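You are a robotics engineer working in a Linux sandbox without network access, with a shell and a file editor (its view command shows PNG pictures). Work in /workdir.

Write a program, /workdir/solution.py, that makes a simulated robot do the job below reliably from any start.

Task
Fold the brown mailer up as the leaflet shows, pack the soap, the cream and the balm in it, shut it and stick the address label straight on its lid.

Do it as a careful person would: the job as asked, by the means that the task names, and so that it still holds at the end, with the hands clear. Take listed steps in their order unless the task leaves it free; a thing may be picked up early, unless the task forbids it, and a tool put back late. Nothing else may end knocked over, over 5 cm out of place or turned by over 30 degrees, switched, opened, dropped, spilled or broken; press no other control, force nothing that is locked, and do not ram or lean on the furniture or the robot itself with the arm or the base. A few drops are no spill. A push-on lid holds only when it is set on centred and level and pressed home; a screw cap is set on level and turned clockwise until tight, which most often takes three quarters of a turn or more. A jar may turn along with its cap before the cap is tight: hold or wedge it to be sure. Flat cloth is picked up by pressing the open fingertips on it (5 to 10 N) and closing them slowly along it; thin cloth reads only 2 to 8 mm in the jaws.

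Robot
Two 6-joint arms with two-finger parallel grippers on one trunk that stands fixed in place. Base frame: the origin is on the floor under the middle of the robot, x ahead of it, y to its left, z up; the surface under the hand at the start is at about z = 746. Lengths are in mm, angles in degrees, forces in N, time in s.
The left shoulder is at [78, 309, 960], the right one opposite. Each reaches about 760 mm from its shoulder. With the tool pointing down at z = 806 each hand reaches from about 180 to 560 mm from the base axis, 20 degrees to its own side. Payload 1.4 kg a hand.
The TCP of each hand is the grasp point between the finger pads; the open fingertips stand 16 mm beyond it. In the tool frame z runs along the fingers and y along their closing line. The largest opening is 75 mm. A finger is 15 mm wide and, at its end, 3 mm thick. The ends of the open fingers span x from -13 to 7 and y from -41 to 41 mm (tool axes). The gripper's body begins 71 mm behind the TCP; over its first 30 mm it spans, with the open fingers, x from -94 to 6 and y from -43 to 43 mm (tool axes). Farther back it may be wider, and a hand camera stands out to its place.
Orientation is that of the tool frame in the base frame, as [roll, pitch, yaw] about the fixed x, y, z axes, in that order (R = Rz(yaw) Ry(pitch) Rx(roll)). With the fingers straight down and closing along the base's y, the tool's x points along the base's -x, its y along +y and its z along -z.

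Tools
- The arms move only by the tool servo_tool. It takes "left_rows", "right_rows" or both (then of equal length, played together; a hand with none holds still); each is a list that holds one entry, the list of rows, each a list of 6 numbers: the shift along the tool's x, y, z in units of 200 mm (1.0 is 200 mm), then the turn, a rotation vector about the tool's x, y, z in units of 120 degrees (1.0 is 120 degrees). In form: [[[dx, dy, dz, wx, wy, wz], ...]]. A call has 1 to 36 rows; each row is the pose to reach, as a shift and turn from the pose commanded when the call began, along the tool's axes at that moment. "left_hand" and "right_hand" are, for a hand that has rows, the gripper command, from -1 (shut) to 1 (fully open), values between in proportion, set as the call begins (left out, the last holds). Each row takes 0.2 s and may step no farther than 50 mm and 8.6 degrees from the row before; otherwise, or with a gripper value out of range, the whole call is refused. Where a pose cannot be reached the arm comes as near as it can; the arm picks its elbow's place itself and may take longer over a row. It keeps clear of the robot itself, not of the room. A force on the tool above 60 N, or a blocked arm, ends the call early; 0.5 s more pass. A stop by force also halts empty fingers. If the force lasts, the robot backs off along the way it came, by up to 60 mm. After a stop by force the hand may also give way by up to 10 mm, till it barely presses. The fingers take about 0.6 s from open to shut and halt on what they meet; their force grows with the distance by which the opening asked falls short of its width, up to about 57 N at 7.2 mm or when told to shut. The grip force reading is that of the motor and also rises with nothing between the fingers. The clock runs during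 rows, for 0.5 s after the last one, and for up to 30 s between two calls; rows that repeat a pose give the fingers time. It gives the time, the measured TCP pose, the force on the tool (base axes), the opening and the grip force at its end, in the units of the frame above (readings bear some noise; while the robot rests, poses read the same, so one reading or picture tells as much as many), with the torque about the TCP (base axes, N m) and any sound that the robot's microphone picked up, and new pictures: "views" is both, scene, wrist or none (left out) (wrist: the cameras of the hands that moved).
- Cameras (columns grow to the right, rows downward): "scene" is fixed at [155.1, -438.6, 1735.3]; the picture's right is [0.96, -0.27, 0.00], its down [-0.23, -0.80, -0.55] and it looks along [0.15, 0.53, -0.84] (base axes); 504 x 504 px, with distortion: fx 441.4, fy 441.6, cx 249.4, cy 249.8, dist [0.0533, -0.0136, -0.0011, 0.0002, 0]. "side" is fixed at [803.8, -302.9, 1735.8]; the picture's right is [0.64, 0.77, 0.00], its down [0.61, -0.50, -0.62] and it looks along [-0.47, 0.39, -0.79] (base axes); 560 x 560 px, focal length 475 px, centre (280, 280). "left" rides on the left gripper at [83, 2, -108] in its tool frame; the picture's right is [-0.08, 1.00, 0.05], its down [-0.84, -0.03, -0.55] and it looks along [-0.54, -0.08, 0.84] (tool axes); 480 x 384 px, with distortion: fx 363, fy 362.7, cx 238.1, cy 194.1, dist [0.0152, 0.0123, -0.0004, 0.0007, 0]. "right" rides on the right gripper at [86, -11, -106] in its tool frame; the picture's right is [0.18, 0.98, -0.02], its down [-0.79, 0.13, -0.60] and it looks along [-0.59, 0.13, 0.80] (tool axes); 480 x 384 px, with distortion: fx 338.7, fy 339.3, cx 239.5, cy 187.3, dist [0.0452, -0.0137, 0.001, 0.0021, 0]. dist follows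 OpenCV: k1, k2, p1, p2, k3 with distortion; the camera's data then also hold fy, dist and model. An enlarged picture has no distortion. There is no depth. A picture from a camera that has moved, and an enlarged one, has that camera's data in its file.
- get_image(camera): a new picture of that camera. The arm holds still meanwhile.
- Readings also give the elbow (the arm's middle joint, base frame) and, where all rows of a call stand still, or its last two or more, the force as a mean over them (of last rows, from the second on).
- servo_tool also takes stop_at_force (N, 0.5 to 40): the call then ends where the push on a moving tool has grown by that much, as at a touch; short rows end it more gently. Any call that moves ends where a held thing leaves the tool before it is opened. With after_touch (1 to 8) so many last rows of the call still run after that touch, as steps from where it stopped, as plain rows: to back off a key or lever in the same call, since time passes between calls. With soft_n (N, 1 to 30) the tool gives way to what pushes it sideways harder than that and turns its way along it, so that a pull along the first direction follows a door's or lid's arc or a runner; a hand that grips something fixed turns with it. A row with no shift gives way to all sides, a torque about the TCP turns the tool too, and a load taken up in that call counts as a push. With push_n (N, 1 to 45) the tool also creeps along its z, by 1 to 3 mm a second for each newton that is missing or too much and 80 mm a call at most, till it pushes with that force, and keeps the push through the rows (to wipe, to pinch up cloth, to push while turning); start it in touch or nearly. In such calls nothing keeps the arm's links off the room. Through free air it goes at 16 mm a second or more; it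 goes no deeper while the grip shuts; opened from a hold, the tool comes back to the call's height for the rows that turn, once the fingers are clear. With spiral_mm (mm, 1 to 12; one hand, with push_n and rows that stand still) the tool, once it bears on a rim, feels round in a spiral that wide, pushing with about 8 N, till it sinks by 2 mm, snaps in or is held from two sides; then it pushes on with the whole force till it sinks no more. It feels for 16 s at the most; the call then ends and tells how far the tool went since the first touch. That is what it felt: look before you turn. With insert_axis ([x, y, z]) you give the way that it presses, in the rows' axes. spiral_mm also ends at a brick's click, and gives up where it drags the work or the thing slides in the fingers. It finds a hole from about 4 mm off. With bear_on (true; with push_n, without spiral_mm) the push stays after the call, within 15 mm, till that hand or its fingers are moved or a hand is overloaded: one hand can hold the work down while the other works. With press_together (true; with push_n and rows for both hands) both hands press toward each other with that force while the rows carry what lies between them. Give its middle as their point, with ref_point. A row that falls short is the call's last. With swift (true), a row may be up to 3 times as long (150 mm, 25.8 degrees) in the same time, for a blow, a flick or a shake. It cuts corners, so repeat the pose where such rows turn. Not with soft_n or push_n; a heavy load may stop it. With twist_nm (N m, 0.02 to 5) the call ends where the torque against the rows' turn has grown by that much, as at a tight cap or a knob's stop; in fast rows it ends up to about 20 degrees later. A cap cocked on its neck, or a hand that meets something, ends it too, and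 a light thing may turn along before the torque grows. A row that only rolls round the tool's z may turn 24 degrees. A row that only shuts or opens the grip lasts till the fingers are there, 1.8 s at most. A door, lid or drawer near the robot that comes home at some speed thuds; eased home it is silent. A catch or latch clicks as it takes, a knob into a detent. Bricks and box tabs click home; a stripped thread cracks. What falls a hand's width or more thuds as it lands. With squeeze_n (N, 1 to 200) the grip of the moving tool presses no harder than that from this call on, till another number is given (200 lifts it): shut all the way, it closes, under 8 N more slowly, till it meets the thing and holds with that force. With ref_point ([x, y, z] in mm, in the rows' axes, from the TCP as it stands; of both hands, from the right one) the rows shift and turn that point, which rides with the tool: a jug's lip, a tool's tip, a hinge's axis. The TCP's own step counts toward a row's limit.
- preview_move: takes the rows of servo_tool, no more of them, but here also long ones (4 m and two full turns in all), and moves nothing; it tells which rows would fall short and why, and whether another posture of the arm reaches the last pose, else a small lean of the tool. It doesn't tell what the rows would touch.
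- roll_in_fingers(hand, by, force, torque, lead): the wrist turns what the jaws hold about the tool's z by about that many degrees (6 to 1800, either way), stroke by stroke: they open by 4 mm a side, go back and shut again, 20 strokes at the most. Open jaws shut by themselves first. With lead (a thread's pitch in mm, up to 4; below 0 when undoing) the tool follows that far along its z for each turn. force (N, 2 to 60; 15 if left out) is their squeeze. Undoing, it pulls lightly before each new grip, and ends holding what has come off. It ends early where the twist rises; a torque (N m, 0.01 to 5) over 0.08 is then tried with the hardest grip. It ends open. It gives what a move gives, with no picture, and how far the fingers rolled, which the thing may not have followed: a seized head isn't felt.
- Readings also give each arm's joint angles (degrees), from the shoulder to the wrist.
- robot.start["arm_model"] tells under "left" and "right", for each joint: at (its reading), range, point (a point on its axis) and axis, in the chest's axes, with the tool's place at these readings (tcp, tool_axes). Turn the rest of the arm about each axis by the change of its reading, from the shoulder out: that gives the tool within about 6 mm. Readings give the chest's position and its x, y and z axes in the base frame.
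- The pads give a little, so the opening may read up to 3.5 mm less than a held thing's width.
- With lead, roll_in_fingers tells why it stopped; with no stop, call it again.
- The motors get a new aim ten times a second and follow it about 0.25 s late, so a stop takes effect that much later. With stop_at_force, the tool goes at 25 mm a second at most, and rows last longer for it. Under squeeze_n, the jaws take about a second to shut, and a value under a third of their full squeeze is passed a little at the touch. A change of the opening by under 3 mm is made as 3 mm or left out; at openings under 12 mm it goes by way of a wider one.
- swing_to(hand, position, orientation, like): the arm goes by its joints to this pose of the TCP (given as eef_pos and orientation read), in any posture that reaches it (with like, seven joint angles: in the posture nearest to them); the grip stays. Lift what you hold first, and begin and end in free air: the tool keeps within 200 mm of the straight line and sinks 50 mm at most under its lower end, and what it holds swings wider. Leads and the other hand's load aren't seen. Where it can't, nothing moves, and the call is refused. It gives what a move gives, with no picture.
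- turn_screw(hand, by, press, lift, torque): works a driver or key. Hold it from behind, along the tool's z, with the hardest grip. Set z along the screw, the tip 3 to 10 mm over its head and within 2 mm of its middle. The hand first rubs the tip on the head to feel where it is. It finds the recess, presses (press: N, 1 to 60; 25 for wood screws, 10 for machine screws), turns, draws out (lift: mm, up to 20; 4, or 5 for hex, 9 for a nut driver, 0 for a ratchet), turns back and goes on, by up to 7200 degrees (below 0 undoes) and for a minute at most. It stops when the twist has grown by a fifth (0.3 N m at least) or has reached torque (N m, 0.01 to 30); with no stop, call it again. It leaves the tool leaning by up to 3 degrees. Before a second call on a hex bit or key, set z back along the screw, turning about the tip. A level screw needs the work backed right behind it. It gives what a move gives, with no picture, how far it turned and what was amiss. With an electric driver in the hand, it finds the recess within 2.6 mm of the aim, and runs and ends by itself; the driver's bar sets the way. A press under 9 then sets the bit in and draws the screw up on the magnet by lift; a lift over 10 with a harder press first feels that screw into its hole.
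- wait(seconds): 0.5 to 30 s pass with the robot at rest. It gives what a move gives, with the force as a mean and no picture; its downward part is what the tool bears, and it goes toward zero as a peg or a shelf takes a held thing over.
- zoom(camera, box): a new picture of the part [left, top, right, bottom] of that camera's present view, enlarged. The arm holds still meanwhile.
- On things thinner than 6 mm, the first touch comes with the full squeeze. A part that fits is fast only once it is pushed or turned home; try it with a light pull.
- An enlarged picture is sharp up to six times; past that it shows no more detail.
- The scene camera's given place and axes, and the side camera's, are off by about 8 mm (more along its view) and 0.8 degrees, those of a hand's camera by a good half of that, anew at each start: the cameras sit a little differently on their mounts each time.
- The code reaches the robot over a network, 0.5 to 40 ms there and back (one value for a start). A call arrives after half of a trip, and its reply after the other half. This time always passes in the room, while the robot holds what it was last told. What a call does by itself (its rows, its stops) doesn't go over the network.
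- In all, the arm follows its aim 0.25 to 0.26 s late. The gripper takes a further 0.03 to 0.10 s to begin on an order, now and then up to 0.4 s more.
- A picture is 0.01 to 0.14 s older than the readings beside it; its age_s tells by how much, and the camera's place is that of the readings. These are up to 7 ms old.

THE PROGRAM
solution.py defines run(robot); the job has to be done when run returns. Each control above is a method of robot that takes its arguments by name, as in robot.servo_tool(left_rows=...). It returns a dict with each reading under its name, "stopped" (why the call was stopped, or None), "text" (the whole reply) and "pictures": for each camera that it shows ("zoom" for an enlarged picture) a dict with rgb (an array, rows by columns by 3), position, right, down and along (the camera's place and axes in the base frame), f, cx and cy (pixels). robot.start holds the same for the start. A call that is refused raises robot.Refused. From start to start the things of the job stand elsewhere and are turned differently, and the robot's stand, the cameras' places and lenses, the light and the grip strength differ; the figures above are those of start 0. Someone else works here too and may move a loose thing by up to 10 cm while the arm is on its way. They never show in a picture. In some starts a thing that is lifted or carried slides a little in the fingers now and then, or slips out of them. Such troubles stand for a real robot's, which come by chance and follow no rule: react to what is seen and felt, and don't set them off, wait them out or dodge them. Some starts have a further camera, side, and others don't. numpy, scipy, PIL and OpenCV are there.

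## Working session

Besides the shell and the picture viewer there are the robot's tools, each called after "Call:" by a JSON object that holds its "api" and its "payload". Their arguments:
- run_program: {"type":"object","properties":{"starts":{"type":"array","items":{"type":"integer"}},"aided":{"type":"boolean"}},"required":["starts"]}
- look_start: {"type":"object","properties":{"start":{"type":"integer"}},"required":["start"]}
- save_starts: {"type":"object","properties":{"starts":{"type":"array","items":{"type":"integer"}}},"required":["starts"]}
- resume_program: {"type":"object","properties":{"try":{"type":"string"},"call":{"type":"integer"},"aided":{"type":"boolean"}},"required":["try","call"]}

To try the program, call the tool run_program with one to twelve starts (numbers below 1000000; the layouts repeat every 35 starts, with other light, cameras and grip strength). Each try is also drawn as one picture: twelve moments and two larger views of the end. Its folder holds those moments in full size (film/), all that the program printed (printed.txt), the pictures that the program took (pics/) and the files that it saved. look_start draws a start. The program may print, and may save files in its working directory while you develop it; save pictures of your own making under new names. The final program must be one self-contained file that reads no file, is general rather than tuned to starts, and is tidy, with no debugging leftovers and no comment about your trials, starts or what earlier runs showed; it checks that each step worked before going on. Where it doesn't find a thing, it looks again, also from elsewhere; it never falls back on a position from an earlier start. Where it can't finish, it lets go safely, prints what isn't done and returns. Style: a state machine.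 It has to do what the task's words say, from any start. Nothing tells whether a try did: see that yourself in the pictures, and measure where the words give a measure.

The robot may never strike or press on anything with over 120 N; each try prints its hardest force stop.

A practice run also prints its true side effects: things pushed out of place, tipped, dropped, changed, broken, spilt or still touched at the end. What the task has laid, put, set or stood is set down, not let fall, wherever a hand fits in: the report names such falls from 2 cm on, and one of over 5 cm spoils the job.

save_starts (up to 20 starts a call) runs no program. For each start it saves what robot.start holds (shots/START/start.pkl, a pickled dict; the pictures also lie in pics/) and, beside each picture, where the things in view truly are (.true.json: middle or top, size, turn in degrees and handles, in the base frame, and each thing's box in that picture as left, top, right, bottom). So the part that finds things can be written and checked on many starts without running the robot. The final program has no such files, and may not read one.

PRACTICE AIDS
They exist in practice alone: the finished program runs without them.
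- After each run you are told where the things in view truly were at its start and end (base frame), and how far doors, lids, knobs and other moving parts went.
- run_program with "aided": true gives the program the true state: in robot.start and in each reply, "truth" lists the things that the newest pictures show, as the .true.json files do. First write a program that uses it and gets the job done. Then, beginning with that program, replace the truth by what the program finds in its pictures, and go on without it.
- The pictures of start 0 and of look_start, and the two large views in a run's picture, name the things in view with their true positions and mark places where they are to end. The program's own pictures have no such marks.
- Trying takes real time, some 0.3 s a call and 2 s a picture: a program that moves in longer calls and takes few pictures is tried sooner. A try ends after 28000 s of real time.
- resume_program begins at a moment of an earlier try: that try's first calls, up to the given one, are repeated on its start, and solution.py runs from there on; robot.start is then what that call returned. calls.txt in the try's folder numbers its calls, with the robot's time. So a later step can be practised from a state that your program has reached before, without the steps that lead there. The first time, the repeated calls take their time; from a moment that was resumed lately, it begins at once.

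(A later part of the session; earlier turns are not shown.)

```bash
cd /workdir
tools/nn 089_start202 'CHECKPOINT face' 40 200 | cut -c1-200; cat src/f_moves.py
```

```text
374 == face 
377 took r at [-13.8 -93.1 41.8] err [-1.8 1.8 -0.2] F [0.9 0.3 -0.] w 8.7 box[354, -40, 748] yaw42
379 !! {'right hand out of reach, approached as far as the arm can': "row 8 (row 8: the arm would meet the robot's body; short by 21.0 mm and 4.0 degrees)"}
381 !! {'right hand out of reach, approached as far as the arm can': "row 1 (row 1: the arm would meet the robot's body; short by 20.0 mm and 4.0 degrees)"}
382 FAILURE a move of the right hand ended early ['state_face', 'carry', 'shove', 'play']
392 == face box[362, -51, 748] yaw0
396 lost 0.14
400 sought [387.9 -42.2] 5.18
404 look [7.4 -9.7 -41.1] 84%/3 7s
405 q[33 13 136 6 105 25] margin 39 plate 4 table 57 mate 423 tuck 9 boxes [19, 225, 340, 168, 162, 372]
407 took r at [-14.6 -96. 40.1] err [-2.6 -1.1 -1.9] F [-0.5 -1.3 0.7] w 8.7 box[362, -53, 748] yaw1
413 look [3.9 -2. 0.1] 83%/3 1s
413 == wing left box[362, -53, 748] yaw0
415 wing gripped l at [47.8 114. 129.] err [-0.6 1.5 -0.9] F [-0.5 -0.1 0.1] w 2.1 
416 wing turned l at [24.7 88.2 126.5] err [-0.4 1.5 -1.2] F [-2.3 3.7 -0.1] w 2.1 Llid wing=90
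420 wing free l at [0.1 127.4 160.5] err [1.6 -0.2 3.1] F [3.7 -1.1 -0.6] w 26.1 Llid wing=50
424 look [0.2 -0.1 -0.3] 81%/3 Lwing 49(56) 1s
426 guide [0.1 0.3 0.1] l at [33.5 85.8 120.1] err [-1.6 -0.9 -0.4] F [-0.5 3.3 1.5] w 38.1 Llid wing=100
427 guide [0.3 -0.1 0.5] l at [36.7 72. 121.4] err [1.7 0.3 0.9] F [-0.3 2.2 1.2] w 38.1 Llid wing=120 box[363, -54, 748] yaw0 lid=4
428 guide [-0.2 -0.1 0.6] l at [41.7 56.2 126.1] err [6.7 -0.5 5.6] F [2.2 1.2 -1.1] w 38.1 Llid wing=139
429 wing pinched l at [43.8 53. 128.] err [0.3 -3.7 6.7] F [-2.4 1.8 1.8] w 16.8 Llid wing=160
431 wing free l at [35.2 116.4 122.3] err [0.1 -0.3 1.8] F [0.3 -0.7 -0.7] w 37.8 Llid wing=90
435 look [0.7 -0.5 -0.4] 82%/3 UNSOUND Lwing 89(31) 4s
435 == wing right lid=6
435 q[48 26 118 15 114 41] margin 57 plate 6 table 56 mate 17 left wing -5 boxes [18, 506, 320, 342, 337, 197]
437 took l at [-10.2 97. 45.4] err [1.8 2.1 3.4] F [-0.6 0.4 1.2] w 8.7 
448 look [0.1 -2.4 -0.] 83%/3 Lwing 84(11) 1s
450 wing gripped r at [50. -112.1 129.4] err [0.1 0.6 -0.6] F [0.7 -0.8 0.3] w 2.1 Llid wing=83 box[375, 8, 748] yaw0
451 wing turned r at [22.7 -83.5 125.5] err [-1.6 0.9 -1.5] F [1.3 -2.2 -0.1] w 2.1 Rlid wing=94 box[375, 9, 748] yaw-1
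455 wing free r at [-5.4 -125.6 154.4] err [1.6 0.7 2.] F [0.7 0.6 -0.2] w 26.1 Rlid wing=52
459 look [-0.8 0.3 -0.3] 82%/3 Rwing 51(39) 5s
461 guide [-0.4 -0.7 0.4] r at [34.9 -85.3 121.3] err [0.3 1.4 1.3] F [0.6 -3.6 1.7] w 38.1 Rlid wing=95
462 guide [0.1 0.1 0.3] r at [35.6 -72.9 120.2] err [1.1 -1.2 0.2] F [0.3 -2.5 -1.1] w 38.1 Rlid wing=114 box[375, 9, 748] yaw0
463 guide [-0.2 0.4 0.3] r at [38.6 -57.6 121.3] err [4. -0.9 1.4] F [0. -2.6 1.7] w 38.1 Rlid wing=133
464 wing pinched r at [42.7 -53.6 124.2] err [-0.3 3.1 3.1] F [-1.1 -1.7 0.4] w 17.4 Llid wing=81 Rlid wing=158
466 wing free r at [35. -115.6 121.1] err [0.5 1.1 1.1] F [-1. 0.4 0.1] w 38.4 Rlid wing=87 box[375, 9, 748] yaw-1
470 look [0.6 0.8 0.] 79%/3 Rwing 85(13) 1s
470 == tuck 
472 tuck gripped r at [58.2 -55.2 202.] err [-0. -0.2 -0.7] F [-1.1 -0.6 -0.1] w 0.0 
472 FAILURE the tuck is not in the fingers ['state_tuck', 'break_tuck']
from e_survey import *  # DEV


# ---------------------------------------------------------------- planned moves

class Stop:
    """A place for the fingertips, on a face with this normal, while the mailer has these angles."""

    def __init__(self, point, normal, angles, skip=(), lean=180):
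        self.point, self.normal, self.angles, self.skip, self.lean = point, normal, angles, skip, lean

    def poses(self, turns, spot=TIP):
        reach = np.abs(self.normal @ turns) @ vec(6.1, 1.9, 0)
        return poses_at(self.point + reach[:, None] * self.normal, turns, spot)


def fork(rim, way, opening, tilt, lean=0.0, out=0.0, up=0.0, depth=0.0):
    """Tool pose astride an edge, which lies so deep on the outer finger's pad. At tilt 90 the fingers
    run along the panel; way tells on which side the camera is."""
    r = rot(EX, -tilt) @ rot(EY, lean) @ leaning(0, 0, 180 if way > 0 else 0)
    return rim @ frame(r, vec(0, out, up) - r @ vec(0, way * opening / 2, TIP[2] - depth))


class Mover(Bench):
    """Moves whose hand orientation is chosen by the room there is."""

    def strain(self, hand, poses, angles, opening=0.0, skip=(), mate=True, push=np.zeros(3)):
        """Per pose: 0 with ample room, 1 where the arm just touches something or a joint is at its end."""
        arm, poses = self.arms[hand], np.asarray(poses)
        q = arm.posture(poses)[0]
        cost = np.maximum((18 - arm.chain.margin(q)) / 14, (34 - q[:, 2]) / 22)
        cost = np.maximum(cost, (16 - plate_gap(arm, q, opening, push)) / 13)
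        near = np.flatnonzero(cost < 1)
        cost[cost >= 1] += 3
        if not len(near):
            return cost
        centres, radii, _ = body_spheres(arm, poses[near], opening)
        want = np.full(len(radii), 20.0)
        spheres = hand_spheres(opening)
        want[:len(spheres)] = np.clip(0.2 * np.hypot(spheres[:, 0], spheres[:, 2] - TIP[2]), 0, 20)
        free = centres[..., 2].copy()
        low = free - radii < 250
        lying = [n for n, t in folded(angles).items() if t[2, 2] > 0.999 and t[2, 3] < 1]
        free[low] = np.minimum(free[low], card_distance(centres[low], self.place, angles, lying + list(skip)))
        for place, half in self.boxes():
            free = np.minimum(free, box_distance(centres, place, half) - 4)
        lack = ((want - free + radii) / (want + 2.5)).max(-1)
        if mate:
            theirs = self.arms[other(hand)]
            there, their_radii, _ = body_spheres(theirs, theirs.goal, theirs.opening)
            big, bigger = radii > 3, their_radii > 3
            apart = sphere_gap(centres[:, big], radii[big], there[bigger], their_radii[bigger])
            lack = np.maximum(lack, (40 - apart) / 26)
        cost[near] = np.maximum(cost[near], lack)
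        return np.maximum(cost, 0)

    def plan(self, hand, stops, liking=None, opening=0.0, spot=TIP, turns=None, mate=True):
        """One tool pose per stop, with much room and little turning from one to the next."""
        turns = self.place[:3, :3] @ (LEANINGS if turns is None else turns)
        extra = np.zeros(len(turns)) if liking is None else liking(turns)
        trail, total = [], None
        for stop in stops:
            poses = stop.poses(turns, spot)
            strain = self.strain(hand, poses, stop.angles, opening, stop.skip, mate)
            good = np.flatnonzero((strain < 1.4) & (-turns[:, 2, 2] >= math.cos(math.radians(stop.lean))))
            if not len(good):
                note("no room at", len(trail), strain.min(), self.strain(hand, poses, stop.angles, opening, stop.skip, False).min())  # TRACE
                raise Failure(f"the {hand} hand has no room for its move")
            q = self.arms[hand].posture(poses[good])[0]
            cost, before = 2 * strain[good] ** 2 / (1.5 - strain[good]) + extra[good], None
            if trail:
                turn = turn_between(turns[good], trail[-1][0][:, :3, :3])
                step = turn / 150 + (turn / 50) ** 2 + 1e3 * (turn > 36)
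                step += total + 1e3 * (np.abs(q[:, None, 5] - trail[-1][1][:, 5]) > 70)
                before = step.argmin(1)
                cost = cost + step.min(1)
            total = cost
            trail.append((poses[good], q, before, strain[good]))
        if total.min() > 1e3:
            raise Failure(f"the {hand} hand has no room for its move")
        i, path, worst = total.argmin(), [], []
        for poses, _, before, strain in trail[::-1]:
            path.append(poses[i])
            worst.append(strain[i])  # TRACE
            i = None if before is None else before[i]
        note("plan", hand, [lean_of(inv(self.place) @ p) for p in path[::-1]], np.array(worst[::-1]))  # TRACE
        return path[::-1]

    def choose(self, hand, options, stages, mate=True, skip=()):
        """The option whose poses have most room. Each stage is (pose of an option, angles, opening)."""
        strains = np.array([self.strain(hand, [pose(*o) for _, o in options], angles, opening, skip, mate)
                            for pose, angles, opening in stages])
        worst = strains.max(0)
        best = np.argmin(worst ** 2 + 0.2 * strains.mean(0) + 5 * (worst >= 1) + [cost for cost, _ in options])
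        note("choose", hand, options[best][1], strains[:, best])  # TRACE
        if worst[best] >= 0.8: k = stages[strains[:, best].argmax()]; "MOCK" in globals() and draw(self, {hand: k[0](*options[best][1])}, k[1], {hand: k[2]}); note(why(self, hand, k[0](*options[best][1]), k[1], k[2], skip))  # TRACE
        if worst[best] >= 1.3:
            raise Failure(f"the {hand} hand has no room for its move")
        return options[best][1]

    def lookout(self, hand, points, way, distance):
        """A pose from which the hand's camera sees the points clear of the fingers, from about this way and distance."""
        arm = self.arms[hand]
        eye = arm.eye()
        sight = eye[:3, :3] @ unit(vec(0, -0.2, 1))
        off = np.degrees(np.arccos(np.clip(-(LEANINGS @ sight) @ unit(way), -1, 1)))
        turns, off = LEANINGS[off < 50], off[off < 50]
        scales, middle = (1, 0.8, 1.3), (points.min(0) + points.max(0)) / 2
        poses = np.vstack([poses_at(middle, turns, eye[:3, 3] + k * distance * sight) for k in scales])
        q = arm.posture(poses)[0]
        cost = np.concatenate([(off / 20) ** 2 + 3 * abs(k - 1) for k in scales])
        cost += np.linalg.norm((q - arm.q) * LEVER, axis=1) / 500 + 1e3 * ((arm.chain.margin(q) < 6) | (q[:, 2] < 20))
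        eyes, tip = poses @ eye, apply(inv(eye), TIP)
        x, y, z = np.moveaxis((points - eyes[:, None, :3, 3]) @ eyes[:, :3, :3], -1, 0)
        behind_fingers = np.abs(x / z - tip[0] / tip[2]) < 0.05 + 0.75 * (y / z - tip[1] / tip[2])
        cost += 6 * ((np.abs(x) > 0.62 * z) | (np.abs(y) > 0.49 * z) | behind_fingers).mean(1)
        for part in np.array_split(np.argsort(cost)[:600], 10):
            good = part[(self.room(hand, poses[part], arm.opening).min(-1) > 25) & (cost[part] < 1e3)]
            if len(good):
                return poses[good[0]]
        raise Failure(f"the {hand} hand has no room to look")

    def panel(self, name, angles=None):
        return self.place @ folded(self.angles if angles is None else angles)[name]

    def face(self, panel, point, angles=None):
        """Where a point of a panel lies, and the normal of the panel's inner face."""
        t = self.panel(panel, angles)
        return apply(t, point), t[:3, 2]

    def rim(self, panel, point, heading, angles=None):
        """A frame on a panel's edge: x along the edge, y outward, z off the inner face."""
        return self.panel(panel, angles) @ placed(*point, heading - 90)

    def shape(self, changes):
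        return {**self.angles, **changes}

    def hold(self, hand, u, spots, force, shapes=(), opening=0.0, height=THICK):
        """Press the mailer on the table at one of these spots across it, clear of the shapes that it is to take.

        Open fingers keep it from turning.
        """
        outboard = abs(spots[0]) > WIDTH
        if outboard:
            self.angles.update({f"{hand} {part}": 0.0 for part in ("outer", "top", "inner")})
        turns = self.place[:3, :3] @ (STANCES if opening else LEANINGS[LEANINGS[:, 2, 2] < -0.7])
        poses = np.vstack([Stop(apply(self.place, (u, v, height)), EZ, self.angles).poses(turns) for v in spots])
        strain = np.max([self.strain(hand, poses, self.shape(a), opening, (), False, -force * EZ)
                         for a in shapes or [{}]], 0)
        centres, radii, _ = body_spheres(self.arms[hand], poses, opening)
        across = (radii - SIGN[hand] * apply(inv(self.place), centres)[..., 1]).max(1)
        cost = 3 * strain ** 2 + across / 60 + 2 * (1 + poses[:, 2, 2])
        pose = poses[cost.argmin()]
        note("hold", hand, lean_of(inv(self.place) @ pose), strain[cost.argmin()])  # TRACE
        if strain[cost.argmin()] >= 0.9: note(why(self, hand, pose, self.shape((shapes or [{}])[-1]), opening)); "MOCK" in globals() and draw(self, {hand: pose}, self.shape((shapes or [{}])[-1]), {hand: opening})  # TRACE
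        if strain[cost.argmin()] >= 1.3:
            raise Failure(f"the {hand} hand has no room to hold the mailer")
        raised = math.tan(math.radians(self.angles["bottom" if u > -DEPTH else "front"])) * abs(u + DEPTH)
        self.release(hand)
        self.go(hand, shifted(pose, (20 + raised) * EZ), opening, [shifted(pose, 0.7 * raised * EZ)], 40)
        self.holds[hand] = "flap" if outboard else "face"
        self.shove(hand, [pose], [-force / 2 * EZ], 20)
        self.rig.press(hand, -force * EZ)

    def slide(self, nook, outward, places, opposite=(-1, -1, 1)):
        """Close two fingertips in on the mailer, at this point and its opposite, and slide it through these places."""
        stages = [self.place]
        for place in places:
            a, n = stages[-1], steps_between(stages[-1], place, 7, 2.0)
            stages += [blend(a, place, (i + 1) / n) for i in range(n)]
        stages = [blend(*stages[:2], k) for k in (0, 0.15, 0.5)] + stages[1:] + stages[-1:] * 2
        paths, pushes, clear, down = {}, {}, {}, 1.7 * (nook[2] == 0)
        for hand, s in SIGN.items():
            turns = np.array([leaning(h, t, 180 - s * k) for t in (0, 8, 16, 24, 32)
                              for h in range(0, 360 if t else 1, 30) for k in (0, 30, 60, 90)])
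            middle, flip = stages[len(stages) // 2][:3, :3], np.maximum(opposite, s)

            def at(place, out=0.0):
                point = apply(place, (nook + out * (outward + 30 * EZ)) * flip)
                return Stop(point, EZ, self.angles).poses(place[:3, :3] @ middle.T @ turns)

            checks = [at(p) for p in stages[::4]] + [at(stages[0], 1), at(stages[-1], 1)]
            strain = np.max([self.strain(hand, poses, self.angles, 0, PANELS if i else (), False)
                             for i, poses in enumerate(checks)], 0)
            best = np.argmin(3 * strain ** 2 + 8 * turns[:, 2, 2] + turns[:, 0, 0] / 2)
            note("slide", hand, lean_of(turns[best]), strain[best])  # TRACE
            if strain[best] >= 1.3:
                raise Failure(f"the {hand} hand has no room to slide the mailer")
            path = paths[hand] = [at(p)[best] for p in stages]
            drags = [unit(b[:3, 3] - a[:3, 3] + 3 * EZ) * vec(1, 1, 0) for a, b in zip(path, path[1:])]
            pushes[hand] = np.array([down * (drag - EZ) - (0.5 if down else 2.5) * p[:3, :3] @ unit(flip * outward)
                                     for drag, p in zip(drags, stages)])
            clear[hand] = [shifted(path[i], stages[i][:3, :3] @ (flip * outward)) for i in (0, -1)]
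            self.go(hand, shifted(clear[hand][0], 20 * EZ), 0, clear[hand][:1], 40)
        self.rig.play({h: clear[h][:1] + through(clear[h][0], paths[h][:1], 25) for h in HANDS}, None,
                      {h: np.linspace(-down * EZ, pushes[h][0] + down / 4 * EZ, 5) for h in HANDS})
        count, extra = len(stages) - 1, {hand: np.zeros(3) for hand in HANDS}
        for rows in np.array_split(np.arange(count - 1), math.ceil(count / 4)) + [[count - 1]]:
            self.rig.play({h: [paths[h][i + 1] for i in rows] for h in HANDS}, None, {h: pushes[h][rows] + extra[h] for h in HANDS})
            extra = {h: np.clip(extra[h] + 0.5 * self.arms[h].lag() * vec(1, 1, 0), -3, 3) for h in HANDS}
            for h in paths: st(self, "slide %s" % extra[h], h)  # TRACE
        self.place = stages[-1]
        self.rig.play({h: [shifted(blend(paths[h][-1], clear[h][1], k), 30 * k * k * EZ) for k in (0, 0.3, 0.6, 1)] for h in HANDS})

    def lift_off(self, hand, height=25):
        self.rig.press(hand, np.zeros(3), 2)
        self.rig.line(hand, [shifted(self.arms[hand].goal, height * EZ)], 60)

    def release(self, hand):
        """End this hand's hold on the mailer, if it has one."""
        hold = self.holds.pop(hand, None)
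        if hold in ("face", "flap"):
            self.lift_off(hand, 14)
        elif hold:
            self.rig.press(hand, np.zeros(3), 1)
            self.rig.grip(hand, 30, 2)
            self.rig.line(hand, [shifted(self.arms[hand].goal, (HEIGHT + 16 - self.arms[hand].tip[2]) * EZ)])

    def shove(self, hand, poses, pushes, speed=60, grip=None):
        """Go through the poses while the fingertips exert the push that belongs to each."""
        arm = self.arms[hand]
        if DEV.get("step") and len(poses) > 2: return [(self.shove(hand, [p], [f], speed, grip), st(self, "step", hand, DEV["step"](arm))) for p, f in zip(poses, pushes)]  # TRACE
        path, forces = [arm.goal], [arm.push]
        for pose, push in zip(poses, pushes):
            leg = through(path[-1], [pose], speed)
            path += leg
            forces += list(np.linspace(forces[-1], push, len(leg) + 1)[1:])
        self.rig.play({hand: path[1:]}, None if grip is None else {hand: grip}, {hand: forces[1:]})

    def guide(self, hand, poses, pushes, speed=40, extra=np.zeros(3)):
        """Shove through the poses one by one, and add to the pushes what it takes to keep up."""
        for pose, push in zip(poses, pushes):
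            self.shove(hand, [pose], [push + extra], speed)
            extra = np.clip(extra + 0.6 * self.arms[hand].lag(), -2.5, 2.5)
            st(self, "guide %s" % extra, hand)  # TRACE
        return extra
```

```bash
cd /workdir && grep -A22 "^\[470 .*CHECKPOINT tuck" runs/089_start202/notes.txt | cut -c1-170 | head -40; grep -h -B1 "tuck gripped" runs/089_start*/notes.txt runs/082_start*/notes.txt | grep -v "^--" | cut -c1-150; for s in 200 206; do tools/nn 089_start$s 'CHECKPOINT face' 6 200; done; tools/nn 089_start206 'CHECKPOINT wing right' 12 200
```

```text
[470 881s] == CHECKPOINT tuck TRUE 
[470 881s] choose right (45, 55, 85) [0.  0.  0.1]
[472 888s] tuck gripped r at [ 58.2 -55.2 202. ] err [-0.  -0.2 -0.7] F [-1.1 -0.6 -0.1] w 0.00 TRUE 
[472 888s] FAILURE the tuck is not in the fingers ['state_tuck', 'break_tuck']
[482 904s] == CHECKPOINT tuck TRUE box[376, 9, 748] yaw-1 tilt0
[486 906s] look [ 0.5 -0.2  0.3] 80%/3     2s
[486 906s] choose left (40,) [0.5]
[488 914s] took l at [-14.7  95.8  41.8] err [-2.7  0.9 -0.2] F [-0.6  0.7  1.1] w 8.70 TRUE box[376, 10, 748] yaw0 tilt0
[489 915s] choose right (45, 55, 85) [0.  0.  0.1]
[491 922s] tuck gripped r at [ 66.1 -67.2 222.1] err [  9.6 -12.2  19.3] F [ 1.2 -6.1  8.3] w 0.00 TRUE box[379, 14, 748] yaw1 tilt0
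[491 922s] FAILURE the tuck is not in the fingers ['state_tuck', 'break_tuck']
[502 939s] == CHECKPOINT tuck TRUE box[375, 23, 748] yaw1 tilt0
[506 942s] look [-0.8 13.9  1.6] 85%/3     2s
[507 946s] choose left (40,) [0.7]
[509 951s] took l at [-14.4  95.   42.6] err [-2.4  0.1  0.6] F [ 0.2 -0.4  0.6] w 8.70 TRUE box[375, 22, 748] yaw1 tilt0
[510 952s] choose right (50, 55, 85) [0.  0.  0.1]
[512 960s] tuck gripped r at [ 73.  -67.9 220.9] err [ 12.5 -12.9  18.1] F [ 2.6 -6.6  7.3] w 0.00 TRUE box[378, 27, 748] yaw3 tilt0
[512 960s] FAILURE the tuck is not in the fingers ['state_tuck', 'break_tuck']
[523 975s] == CHECKPOINT tuck TRUE box[379, 27, 748] yaw3 tilt0
[527 978s] look [3.9 3.1 2. ] 80%/3     14s
[527 978s] choose left (40,) [0.6]
[529 984s] took l at [-14.8  95.8  39.9] err [-2.8  0.8 -2.1] F [-1.   0.8  0.5] w 8.70 TRUE box[379, 25, 748] yaw3 tilt0
[530 986s] choose right (45, 55, 85) [0. 0. 0.]
[442 842s] choose right (50, 35, 85) [0. 0. 0.]
[444 856s] tuck gripped r at [ 52.  -34.1 203.5] err [ 0.   0.9 -0.4] F [-1.  -0.5  0.1] w 2.00 TRUE 
[534 993s] choose right (50, 35, 85) [0.  0.  0.1]
[536 1000s] tuck gripped r at [ 55.1 -35.8 201.2] err [-1.  -0.8 -1.6] F [-0.8 -0.8 -0.1] w 2.00 TRUE lid=2 tuck flap=-2
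[455 877s] choose right (50, 35, 85) [0.  0.  0.1]
[457 884s] tuck gripped r at [ 56.9 -35.2 200.3] err [ 0.5 -0.2 -2.8] F [-2.2 -0.6 -0.5] w 2.10 TRUE box[393, 16, 751] yaw-2 tilt0
[467 875s] choose right (40, 55, 90) [0.  0.  0.1]
[469 883s] tuck gripped r at [ 61.8 -55.5 202.1] err [ 0.4 -0.5 -0.7] F [1.8 0.4 0.9] w 2.00 TRUE 
[469 880s] choose right (50, 35, 85) [0.  0.  0.1]
[471 889s] tuck gripped r at [ 56.6 -35.7 196.7] err [-0.5 -0.7 -6.1] F [ 1.1 -0.4  0.9] w 1.90 TRUE lid=1
[470 881s] choose right (45, 55, 85) [0.  0.  0.1]
[472 888s] tuck gripped r at [ 58.2 -55.2 202. ] err [-0.  -0.2 -0.7] F [-1.1 -0.6 -0.1] w 0.00 TRUE 
[489 915s] choose right (45, 55, 85) [0.  0.  0.1]
[491 922s] tuck gripped r at [ 66.1 -67.2 222.1] err [  9.6 -12.2  19.3] F [ 1.2 -6.1  8.3] w 0.00 TRUE box[379, 14, 748] yaw1 tilt0
[510 952s] choose right (50, 55, 85) [0.  0.  0.1]
[512 960s] tuck gripped r at [ 73.  -67.9 220.9] err [ 12.5 -12.9  18.1] F [ 2.6 -6.6  7.3] w 0.00 TRUE box[378, 27, 748] yaw3 tilt0
[530 986s] choose right (45, 55, 85) [0. 0. 0.]
[532 994s] tuck gripped r at [ 71.2 -66.7 220.8] err [ 10.1 -11.7  18. ] F [ 2.6 -5.1  6.6] w 0.00 TRUE box[384, 32, 748] yaw6 tilt0
[427 836s] choose right (50, 35, 85) [0.  0.  0.1]
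[429 844s] tuck gripped r at [ 55.8 -34.8 203.1] err [-0.6  0.2 -0.1] F [1.  0.  0.3] w 2.20 TRUE lid=-1
[499 938s] choose right (60, 35, 85) [0.  0.  0.3]
[501 945s] tuck gripped r at [ 53.2 -33.8 203.6] err [-4.6  1.2  0.8] F [ 1.2 -1.4  1.8] w 2.20 TRUE box[369, -76, 746] yaw0 tilt0 tuck flap=-5
[423 820s] choose right (50, 35, 85) [0.  0.  0.1]
[425 828s] tuck gripped r at [ 53.8 -35.3 202.6] err [ 0.6 -0.3 -1.8] F [-1.3 -0.6 -0.1] w 2.20 TRUE lid=-0
[408 797s] choose right (50, 55, 85) [0.  0.  0.1]
[410 806s] tuck gripped r at [ 55.1 -55.7 201.5] err [-1.  -0.7 -1.4] F [-0.  -0.6  0.2] w 2.00 TRUE box[378, 20, 742] yaw-1 tilt0
[469 896s] choose right (35, 55, 90) [0.  0.1 0.1]
[471 904s] tuck gripped r at [ 54.8 -54.9 202. ] err [-0.3  0.1 -0.8] F [-1.1 -1.   0.1] w 2.00 TRUE 
[440 850s] choose right (50, 35, 85) [0.  0.  0.1]
[442 858s] tuck gripped r at [ 56.  -34.8 202.7] err [-1.   0.2 -1.4] F [ 0.1 -0.3  0.1] w 2.10 TRUE tuck flap=-2
[422 848s] choose right (50, 35, 85) [0.  0.  0.1]
[424 857s] tuck gripped r at [ 57.1 -35.5 200.2] err [ 0.7 -0.5 -2.7] F [1.9 0.6 0.8] w 2.00 TRUE lid=-1
[426 832s] choose right (50, 35, 85) [0.  0.  0.1]
[428 840s] tuck gripped r at [ 57.3 -35.7 200.9] err [ 0.4 -0.7 -2.3] F [-1.4 -0.3 -0.2] w 2.20 TRUE lid=-0
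[417 820s] choose right (50, 35, 85) [0. 0. 0.]
[419 828s] tuck gripped r at [ 57.4 -35.2 202.8] err [-0.1 -0.2  0. ] F [ 0.6 -0.2  0.7] w 2.10 TRUE 
[408 797s] choose right (50, 35, 85) [0.  0.  0.1]
[410 805s] tuck gripped r at [ 52.7 -35.2 203.8] err [-1.5 -0.2 -0.4] F [ 0.4 -0.5  0.7] w 2.20 TRUE 
371 == face 
374 took r at [-13.9 -93.6 40.9] err [-1.8 1.4 -1.2] F [0.1 -0.2 0.7] w 8.7 box[359, 13, 762] yaw41
376 !! {'right hand out of reach, approached as far as the arm can': "row 9 (row 9: the arm would meet the robot's body; short by 9.0 mm and 2.0 degrees)"}
378 !! {'right hand out of reach, approached as far as the arm can': "row 1 (row 1: the arm would meet the robot's body; short by 7.0 mm and 1.0 degrees)"}
379 FAILURE a move of the right hand ended early ['state_face', 'carry', 'shove', 'play']
389 == face box[362, -21, 761] yaw0
388 == face 
391 took r at [-15.4 -94.5 39.] err [-3.3 0.4 -3.1] F [0.3 -0.7 0.7] w 8.6 box[359, -58, 746] yaw42
393 !! {'right hand out of reach, approached as far as the arm can': "row 8 (row 8: the arm would meet the robot's body; short by 20.0 mm and 4.0 degrees)"}
395 !! {'right hand out of reach, approached as far as the arm can': "row 1 (row 1: the arm would meet the robot's body; short by 12.0 mm and 2.0 degrees)"}
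396 FAILURE a move of the right hand ended early ['state_face', 'carry', 'shove', 'play']
406 == face box[363, -71, 746] yaw1
449 == wing right 
449 q[49 30 111 22 111 43] margin 64 plate 7 table 57 mate 24 left wing -9 boxes [17, 482, 338, 329, 311, 255]
449 FAILURE the left hand has no room for its move ['state_wing', 'take_side', 'choose']
459 == wing right 
463 look [0.3 1.5 -0.1] 83%/3 2s
463 q[49 30 111 22 111 43] margin 64 plate 8 table 57 mate 292 left wing -9 boxes [18, 484, 338, 331, 313, 253]
463 FAILURE the left hand has no room for its move ['state_wing', 'take_side', 'choose']
469 == wing right 
473 look [-0.1 -0.9 0.] 81%/3 2s
474 q[49 30 111 22 111 43] margin 64 plate 8 table 57 mate 291 left wing -9 boxes [18, 483, 338, 330, 312, 254]
476 took l at [-8.2 94.1 49.] err [3.8 -0.8 7.] F [-1.2 0.7 3.4] w 8.8 Llid wing=80 box[368, -74, 746] yaw0 lid=2
479 wing gripped r at [59.2 -112.9 128.7] err [3.3 -0.2 -1.7] F [0.3 -0.5 0.] w 2.2 
```

```bash
cd /workdir && cat src/i_sides.py | sed -n 1,75p; cat src/d_plan.py
```

```text
from h_walls import *  # DEV


# ---------------------------------------------------------------- the double side walls

def on_flap(outer, roll, along):
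    """How far out from the side crease, and how high, a point on the inner wall's outer face is."""
    return (polar(TOP_AT - WIDTH, outer) + polar(INNER_AT - TOP_AT, outer + roll / 2) + polar(along, outer + roll)
            + polar(MID, outer + roll - 90) + (0, MID))


class SideFolder(WallFolder):

    def take_front(self, hand, shapes=()):
        """Grip the front wall from above. That squares it, and the box then goes with this hand."""
        if self.holds.get(hand) == "front":
            return
        self.release(hand)
        self.make_way(hand)
        s, opening = SIGN[hand], 44
        upright = self.shape({"front": 90})

        def at(way, lean, v):
            return fork(self.rim("front", (-DEPTH - HEIGHT, s * v), 180, upright), way, THICK, 90, lean, depth=28)

        options = [(w, b, v) for w in (1, -1) for b in range(-40, 41, 10) for v in (24, 40, 56)]
        centres, radii, _ = body_spheres(self.arms[hand], [at(*o) for o in options], 0)
        across = (radii - s * apply(inv(self.place), centres)[..., 1]).max(1)
        pose = at(*self.choose(hand, list(zip(across / 80, options)),
                               [(at, {**upright, **a}, opening) for a in shapes or [{}]], False, ["front"]))
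        self.go(hand, shifted(pose, 45 * EZ), opening, [pose])
        self.rig.grip(hand, 0)
        st(self, "took", hand)  # TRACE
        self.holds[hand] = "front"
        if not 1 < self.arms[hand].opening < 5:
            raise Failure("the front wall is not in the fingers")
        self.rig.press(hand, -12 * EZ)
        slip = gap(self.place, self.arms[hand].pose)[:3] - gap(self.place, pose)[:3]
        self.angles, self.grasp = upright, shifted(inv(self.place) @ pose, slip * EY)
        self.follow(hand)

    def take_side(self, hand):
        """Grip a finished side wall from above, near its front end."""
        if self.holds.get(hand) == "side":
            return
        self.make_way(hand)
        s = SIGN[hand]
        crease = self.rim("bottom", (-12, s * WIDTH), s * 90)

        def at(lean):
            return fork(crease, s, 9.7, 0, -s * lean, MID, 42)

        pose = at(*self.choose(hand, [(abs(b - 48) / 50, (b,)) for b in range(20, 57, 4)], [(at, self.angles, 36)],
                               skip=[n for n in PANELS if n.startswith(hand) and "wing" not in n]))
        self.go(hand, shifted(pose, 36 * EZ), 36, [pose])
        self.rig.grip(hand, 0)
        st(self, "took", hand)  # TRACE
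        self.holds[hand] = "side"
        if not 6 < self.arms[hand].opening < 12:
            raise Failure("the side wall is not in the fingers")
        self.grasp = inv(self.place) @ pose
        self.rig.press(hand, -6 * EZ)

    def follow(self, hand):
        """The box stands where the hand that grips it has got to."""
        pose = self.arms[hand].pose
        turn = placed(0, 0, heading_of(pose @ inv(self.grasp)))
        self.place = shifted(turn, (pose[:3, 3] - apply(turn, self.grasp[:3, 3])) * vec(1, 1, 0))

    def carry(self, hand, place):
        """Slide the held box to another place."""
        self.make_way(hand)
        self.shove(hand, [place @ self.grasp] * 2, [np.zeros(3), -8 * EZ], 50)
        self.follow(hand)

from c_rig import *  # DEV


# ---------------------------------------------------------------- room to move

def hand_spheres(opening):
    """Spheres (x, y, z, radius) in tool axes that fill the gripper and its camera."""
    spheres = []
    for z in (14.5, 11.5, 8.5, 5.5, 2, -2, -7, -13, -21, -31, -42, -53):
        r = np.interp(z, FINGER_Z, FINGER_HALF) / 2
        back = np.interp(z, (-53, -46, -33, 16), (-95, -73, -53, -6))
        for x in np.linspace(6.5 - r, back + 1.3 * r, 2 + int((6.5 - back) / (8 + 2 * r))):
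            spheres += [(x, s * (opening / 2 + r), z, r + 0.5) for s in (1, -1)]
    reach = max(39, opening / 2 + 24) - 11
    spheres += [(x, y, -74, 14) for x in np.linspace(-4, -85, 4) for y in np.linspace(-reach, reach, 4)]
    spheres += [(-44, 0, z, 30) for z in (-105, -135)] + [(-80, 0, -98, 17), (84, 0, -120, 21)]
    spheres += [(x, 0, -120, 9) for x in (-5, 15, 35, 55)]
    return np.array(spheres, float)


LINK_BLEND = np.array([np.eye(5)[i] * (1 - s) + np.eye(5)[i + 1] * s for i in (0, 1) for s in np.arange(0, 1, 0.2)]
                      + list(np.eye(5)[2:]))
LINK_RADII = vec(48, 38, 38, 38, 48, 52, 42, 38, 38, 38, 44, 40, 48)


def body_spheres(arm, poses, opening=0.0, loaded=False):
    """Centres (pose, sphere, 3) and radii of the whole arm at these tool poses, and its joints' margins."""
    poses = np.asarray(poses)
    q, joints = arm.posture(poses)
    hand = np.vstack([hand_spheres(opening), *arm.load * loaded])
    centres = hand[:, :3] @ np.swapaxes(poses[..., :3, :3], -1, -2) + poses[..., None, :3, 3]
    return np.concatenate([centres, LINK_BLEND @ joints], -2), np.r_[hand[:, 3], LINK_RADII], arm.chain.margin(q)


Block = namedtuple("Block", "place half")


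def box_distance(points, place, half):
    d = np.abs(apply(inv(place), points)) - half
    return np.linalg.norm(np.maximum(d, 0), axis=-1) + np.minimum(d.max(-1), 0)


def plate_gap(arm, q, opening, push=np.zeros(3)):
    """Room left before the robot would refuse these postures as too near its own mounting plate."""
    tools = arm.chain.links(q + arm.lead(q, push))[0]
    hand = hand_spheres(opening)
    hand = np.vstack([hand[hand[:, 3] > 6], (-44, 0, -175, 38)])
    centres = hand[:, :3] @ np.swapaxes(tools[..., :3, :3], -1, -2) + tools[..., None, :3, 3]
    plate = frame(p=arm.chain.points[0] * vec(1, 0, 1) - 80 * EZ)
    return (box_distance(centres, plate, vec(126, 430, 36)) - hand[:, 3]).min(-1)


def sphere_gap(a, ra, b, rb):
    """Least gap between two sets of spheres; leading axes broadcast."""
    a, b = a.astype(np.float32), b.astype(np.float32)
    d2 = (a * a).sum(-1)[..., :, None] + (b * b).sum(-1)[..., None, :] - 2 * a @ np.swapaxes(b, -1, -2)
    return (np.sqrt(np.maximum(d2, 0)) - (ra[:, None] + rb).astype(np.float32)).min((-1, -2))


def card_distance(points, place, angles, skip=()):
    """Distance of points from the mailer's panels."""
    best = np.full(points.shape[:-1], 90.0)
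    for name, t in folded(angles).items():
        if name not in skip:
            p = apply(inv(place @ t), points)
            above = np.maximum(np.abs(p[..., 2] - MID) - MID, 0)
            near = above < best
            beside = PANELS[name].outside(p[near][:, :2])
            best[near] = np.minimum(best[near], np.where(above[near] > 0, np.hypot(above[near], np.maximum(beside, 0)),
                                                         np.maximum(beside, -6)))
    return best


# How far (mm) a degree of each joint moves the hand.
LEVER = vec(8, 8, 7, 4.5, 3.5, 2)


def joint_line(a, b):
    return np.linspace(a, b, 2 + int(np.linalg.norm((b - a) * LEVER) / 7))[1:]


def search_way(start, goal, free):
    """Corners of a free way in joint space, found by growing a tree from each end."""
    random = np.random.default_rng(0)
    trees = [[(start, None)], [(goal, None)]]

    def grow(tree, aim):
        i = int(np.argmin([np.linalg.norm((aim - q) * LEVER) for q, _ in tree]))
        line = joint_line(tree[i][0], aim)
        count = 0
        for first in range(0, len(line), 12):
            if count == first:
                count += int(np.cumprod(free(line[first:first + 12])).sum())
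        if count > 2 or count == len(line):
            tree.append((line[-1 if count == len(line) else count - 2], i))
        return count == len(line)

    def branch(tree, i):
        return [] if i is None else [tree[i][0]] + branch(tree, tree[i][1])

    for turn in range(1500):
        near, far = trees[turn % 2], trees[1 - turn % 2]
        aim = near[random.integers(len(near))][0] + random.normal(size=6) * random.choice((20, 50, 110)) / LEVER
        if grow(near, aim) and grow(far, aim):
            way = branch(trees[0], -1)[::-1] + branch(trees[1], -1)[1:]
            short = [0]
            while short[-1] < len(way) - 1:
                short.append(next(k for k in range(len(way) - 1, short[-1], -1)
                                  if k == short[-1] + 1 or free(joint_line(way[short[-1]], way[k])).all()))
            return [way[k] for k in short]
    return None


def leaning(heading, tilt, spin):
    """Tool axes with the wrist leant by tilt toward heading and the camera toward about spin (degrees)."""
    return rot(rot(EZ, heading) @ EY, tilt) @ rot(EZ, spin + 180) @ DOWN


def all_leanings():
    turns = []
    for tilt in range(0, 101, 11):
        count = max(1, round(32 * math.sin(math.radians(tilt))))
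        turns += [leaning(360 * i / count, tilt, spin) for i in range(count) for spin in range(0, 360, 18)]
    return np.array(turns)


LEANINGS = all_leanings()
STANCES = np.array([leaning(spin, tilt, spin) for spin in range(0, 360, 10) for tilt in range(-30, 31, 10)])


def poses_at(points, turns, spot=TIP):
    """Tool poses with these axes that bring the tool's spot to the points."""
    poses = np.tile(np.eye(4), (len(turns), 1, 1))
    poses[:, :3, :3], poses[:, :3, 3] = turns, points - turns @ spot
    return poses


def turn_between(a, b):
    """Angles (degrees) between each of the axes a and each of the axes b."""
    return np.degrees(np.arccos(np.clip((a.reshape(-1, 9) @ b.reshape(-1, 9).T - 1) / 2, -1, 1)))
```

```bash
cd /workdir && export OMP_NUM_THREADS=1 && cat > /tmp/t.py <<'E'
import sys; sys.path.insert(0,'/workdir/tools')
from data import *
for r in ('089_start202','089_start200','089_start206','089_start198'):
    j=job_of(r,-1); print(r,'W',gap(np.eye(4),j.W),'place',j.place[:2,3],heading_of(j.place), 'true', (inv(j.W)@j.place)[:3,3], 'nearest', j.nearest)
L=load('089_start202')
for e in L:
    if 'look2' in e and e['n']>400:
        k=e['look2']; g=k['got']
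        if g: print(e['n'],k['hand'],k['panels'],{n:(round(k['prior'][n]),round(g[1][n]),round(k['seen'].get(n,-99))) for n in ('back','lid','tuck')}, {n:k['doubts'][n] for n in ('back','lid','tuck')} if isinstance(k['doubts'],dict) else '')
E
python3 /tmp/t.py; grep -n "def doubts" -A95 src/g_sight.py
```

```text
089_start202 W [  24.8    8.8 -746.5    0.     0.     0. ] place [400.   31.7] 0.8342431602073379 true [375.2  22.9 746.5] nearest 419.80189928272813
089_start200 W [  24.8    1.1 -759.5    0.     0.     0. ] place [399.7  11.5] 5.264564725278869 true [374.8  10.4 759.5] nearest 362.831646763271
089_start206 W [  21.    30.  -744.5    0.     0.     0. ] place [401.9  27.1] 27.037229221412208 true [380.9  -2.9 744.5] nearest 369.0
089_start198 W [   5.8    4.  -749.5    0.     0.     0. ] place [401.2  20.9] -0.411148086345303 true [395.4  16.9 749.5] nearest 446.7909430734647
404 left ('back', 'lid') {'back': (89, 89, -99), 'lid': (6, 5, 5), 'tuck': (-1, 0, 0)} {'back': 1, 'lid': 40, 'tuck': 40}
413 left ('lid', 'left wing') {'back': (89, 89, 90), 'lid': (5, 6, 5), 'tuck': (0, -3, -99)} {'back': 1, 'lid': 3.5, 'tuck': 3.5}
424 left ('lid', 'left wing', 'tuck') {'back': (89, 90, 90), 'lid': (6, 6, 6), 'tuck': (-3, -1, -99)} {'back': 1, 'lid': 3.5, 'tuck': 3.5}
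435 left ('lid', 'left wing', 'tuck') {'back': (90, 90, 90), 'lid': (6, 7, 6), 'tuck': (-1, 0, -99)} {'back': 1, 'lid': 3.5, 'tuck': 3.5}
448 right ('lid', 'right wing') {'back': (90, 89, 90), 'lid': (7, 7, 6), 'tuck': (0, -1, 0)} {'back': 1, 'lid': 3.5, 'tuck': 3.5}
459 right ('lid', 'right wing', 'tuck') {'back': (89, 89, 90), 'lid': (7, 8, 6), 'tuck': (-1, -1, 0)} {'back': 1, 'lid': 3.5, 'tuck': 3.5}
470 right ('lid', 'right wing', 'tuck') {'back': (89, 90, 91), 'lid': (8, 9, 7), 'tuck': (-1, -2, 0)} {'back': 1, 'lid': 3.5, 'tuck': 3.5}
486 left ('back', 'lid') {'back': (90, 90, -99), 'lid': (9, 7, 6), 'tuck': (-2, 0, 0)} {'back': 1, 'lid': 40, 'tuck': 40}
506 right ('back', 'lid') {'back': (90, 89, -99), 'lid': (7, 6, 5), 'tuck': (0, -2, -1)} {'back': 1, 'lid': 40, 'tuck': 40}
527 left ('back', 'lid') {'back': (89, 89, -99), 'lid': (6, 6, 5), 'tuck': (-2, -2, -1)} {'back': 1, 'lid': 40, 'tuck': 40}
255:    def doubts(self):
256-        """How far (degrees) each fold may be from what is expected."""
257-        doubts = {n: 40 if self.shaken or abs(a - self.seen_angles[n]) > 8 else 3.5 for n, a in self.angles.items()}
258-        for side in self.walls:
259-            doubts.update({n: 1.5 for n in PANELS if n.startswith(side) and "wing" not in n}, front=1, back=1)
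260-        doubts["bottom"] *= self.angles["bottom"] > 1 or self.seen_angles["bottom"] > 1
261-        return doubts
262-
263-    def check_blank(self):
264-        """The blank must have lain still while it served as the cameras' measure."""
265-        seen = Estimate(self.place, self.angles, dict.fromkeys(PANELS, 0), self.overviews(apply(self.place, 1.1 * cut_edges({})[0])))
266-        if seen.fit().share() < 0.55 or steps_between(self.place, seen.place, 3, 1.5) > 1:
267-            raise Failure("the blank has been moved")
268-
269-    def seek_mailer(self):
270-        """Search widely for a mailer that is not where it was thought to be."""
271-        for hand in HANDS:
272-            if hand not in self.holds:
273-                self.park(hand)
274-        count = steps_between(self.seen_place, self.place, 70, 25)
275-        guesses = [blend(self.seen_place, self.place, (i + 0.5) / count) for i in range(count)]
276-        sightings = self.overviews(guesses[count // 2][:3, 3] + 420 * CORNERS * (1, 1, 0))
277-        self.place = max((Estimate(guess, self.angles, self.doubts(), sightings).seek_place(132, 4, 36, 3)
278-                          for guess in guesses), key=Estimate.merit).place
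279-        note("sought", self.place[:2, 3], heading_of(self.place))  # TRACE
280-
281-    def glance(self, hand, changes):
282-        """Measure these folds while the hands stay where they are."""
283-        angles = self.shape(changes)
284-        doubts = {n: 15 if n in changes else float(n != "bottom") for n in PANELS}
285-        sightings = [self.sighting(self.rig.picture(hand), [other(hand)], 2.0)]
286-        begin_look(self); DEV["first"] -= 1  # TRACE
287-        seen = Estimate(self.place, angles, doubts, sightings + self.overviews(apply(self.place, 1.15 * cut_edges(angles)[0]))).fit()
288-        end_look(self, hand, tuple(changes), seen); note("glance", seen.vague().any(), tr("lid", "tuck flap"))  # TRACE
289-        return seen if seen.share() > 0.5 else None
290-
291-    def look(self, hand, *panels):
292-        """Measure the mailer's place and folds. This hand looks from more sides until it is sure of these panels."""
293-        sightings, best = [], None
294-        begin_look(self)  # TRACE
295-        for x, y in ((-0.5, 0.7), (-0.9, 0.1), (0.2, 0.7), (-0.2, -0.2)):
296-            rims = [apply(self.panel(n), np.pad(PANELS[n].outline, ((0, 0), (0, 1)))) for n in ("bottom", "front", *panels)]
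297-            spot = np.vstack(rims), self.place[:3, :3] @ (x, SIGN[hand] * y, 1), 330
298-            sightings += [self.sighting(view, [other(hand)], 2.0) for view in self.views(hand, [spot])]
299-            overviews = self.overviews(apply(self.place, 1.15 * np.vstack([cut_edges(a)[0] for a in (self.angles, self.seen_angles)])))
300-            fits = []
301-            for angles in (self.angles, self.seen_angles):
302-                fits.append(Estimate(self.place, angles, self.doubts(), sightings + overviews).fit())
303-                if fits[0].sound or max(abs(self.angles[n] - self.seen_angles[n]) for n in PANELS) < 12:
304-                    break
305-            best = max(fits, key=Estimate.merit)
306-            if best.share() < 0.55:
307-                note("lost", best.share())  # TRACE
308-                sightings, best = [], None
309-                self.seek_mailer()
310-            elif sightings and not best.vague()[np.isin(NAMES, panels)].any():
311-                break
312-        end_look(self, hand, panels, best)  # TRACE
313-        if best is None:
314-            raise Failure("the mailer cannot be made out")
315-        if self.grasp is not None:
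316-            self.grasp = inv(best.place) @ self.place @ self.grasp
317-        self.place = self.seen_place = best.place
318-        self.angles, self.seen_angles, self.shaken = best.angles, best.angles, False
```

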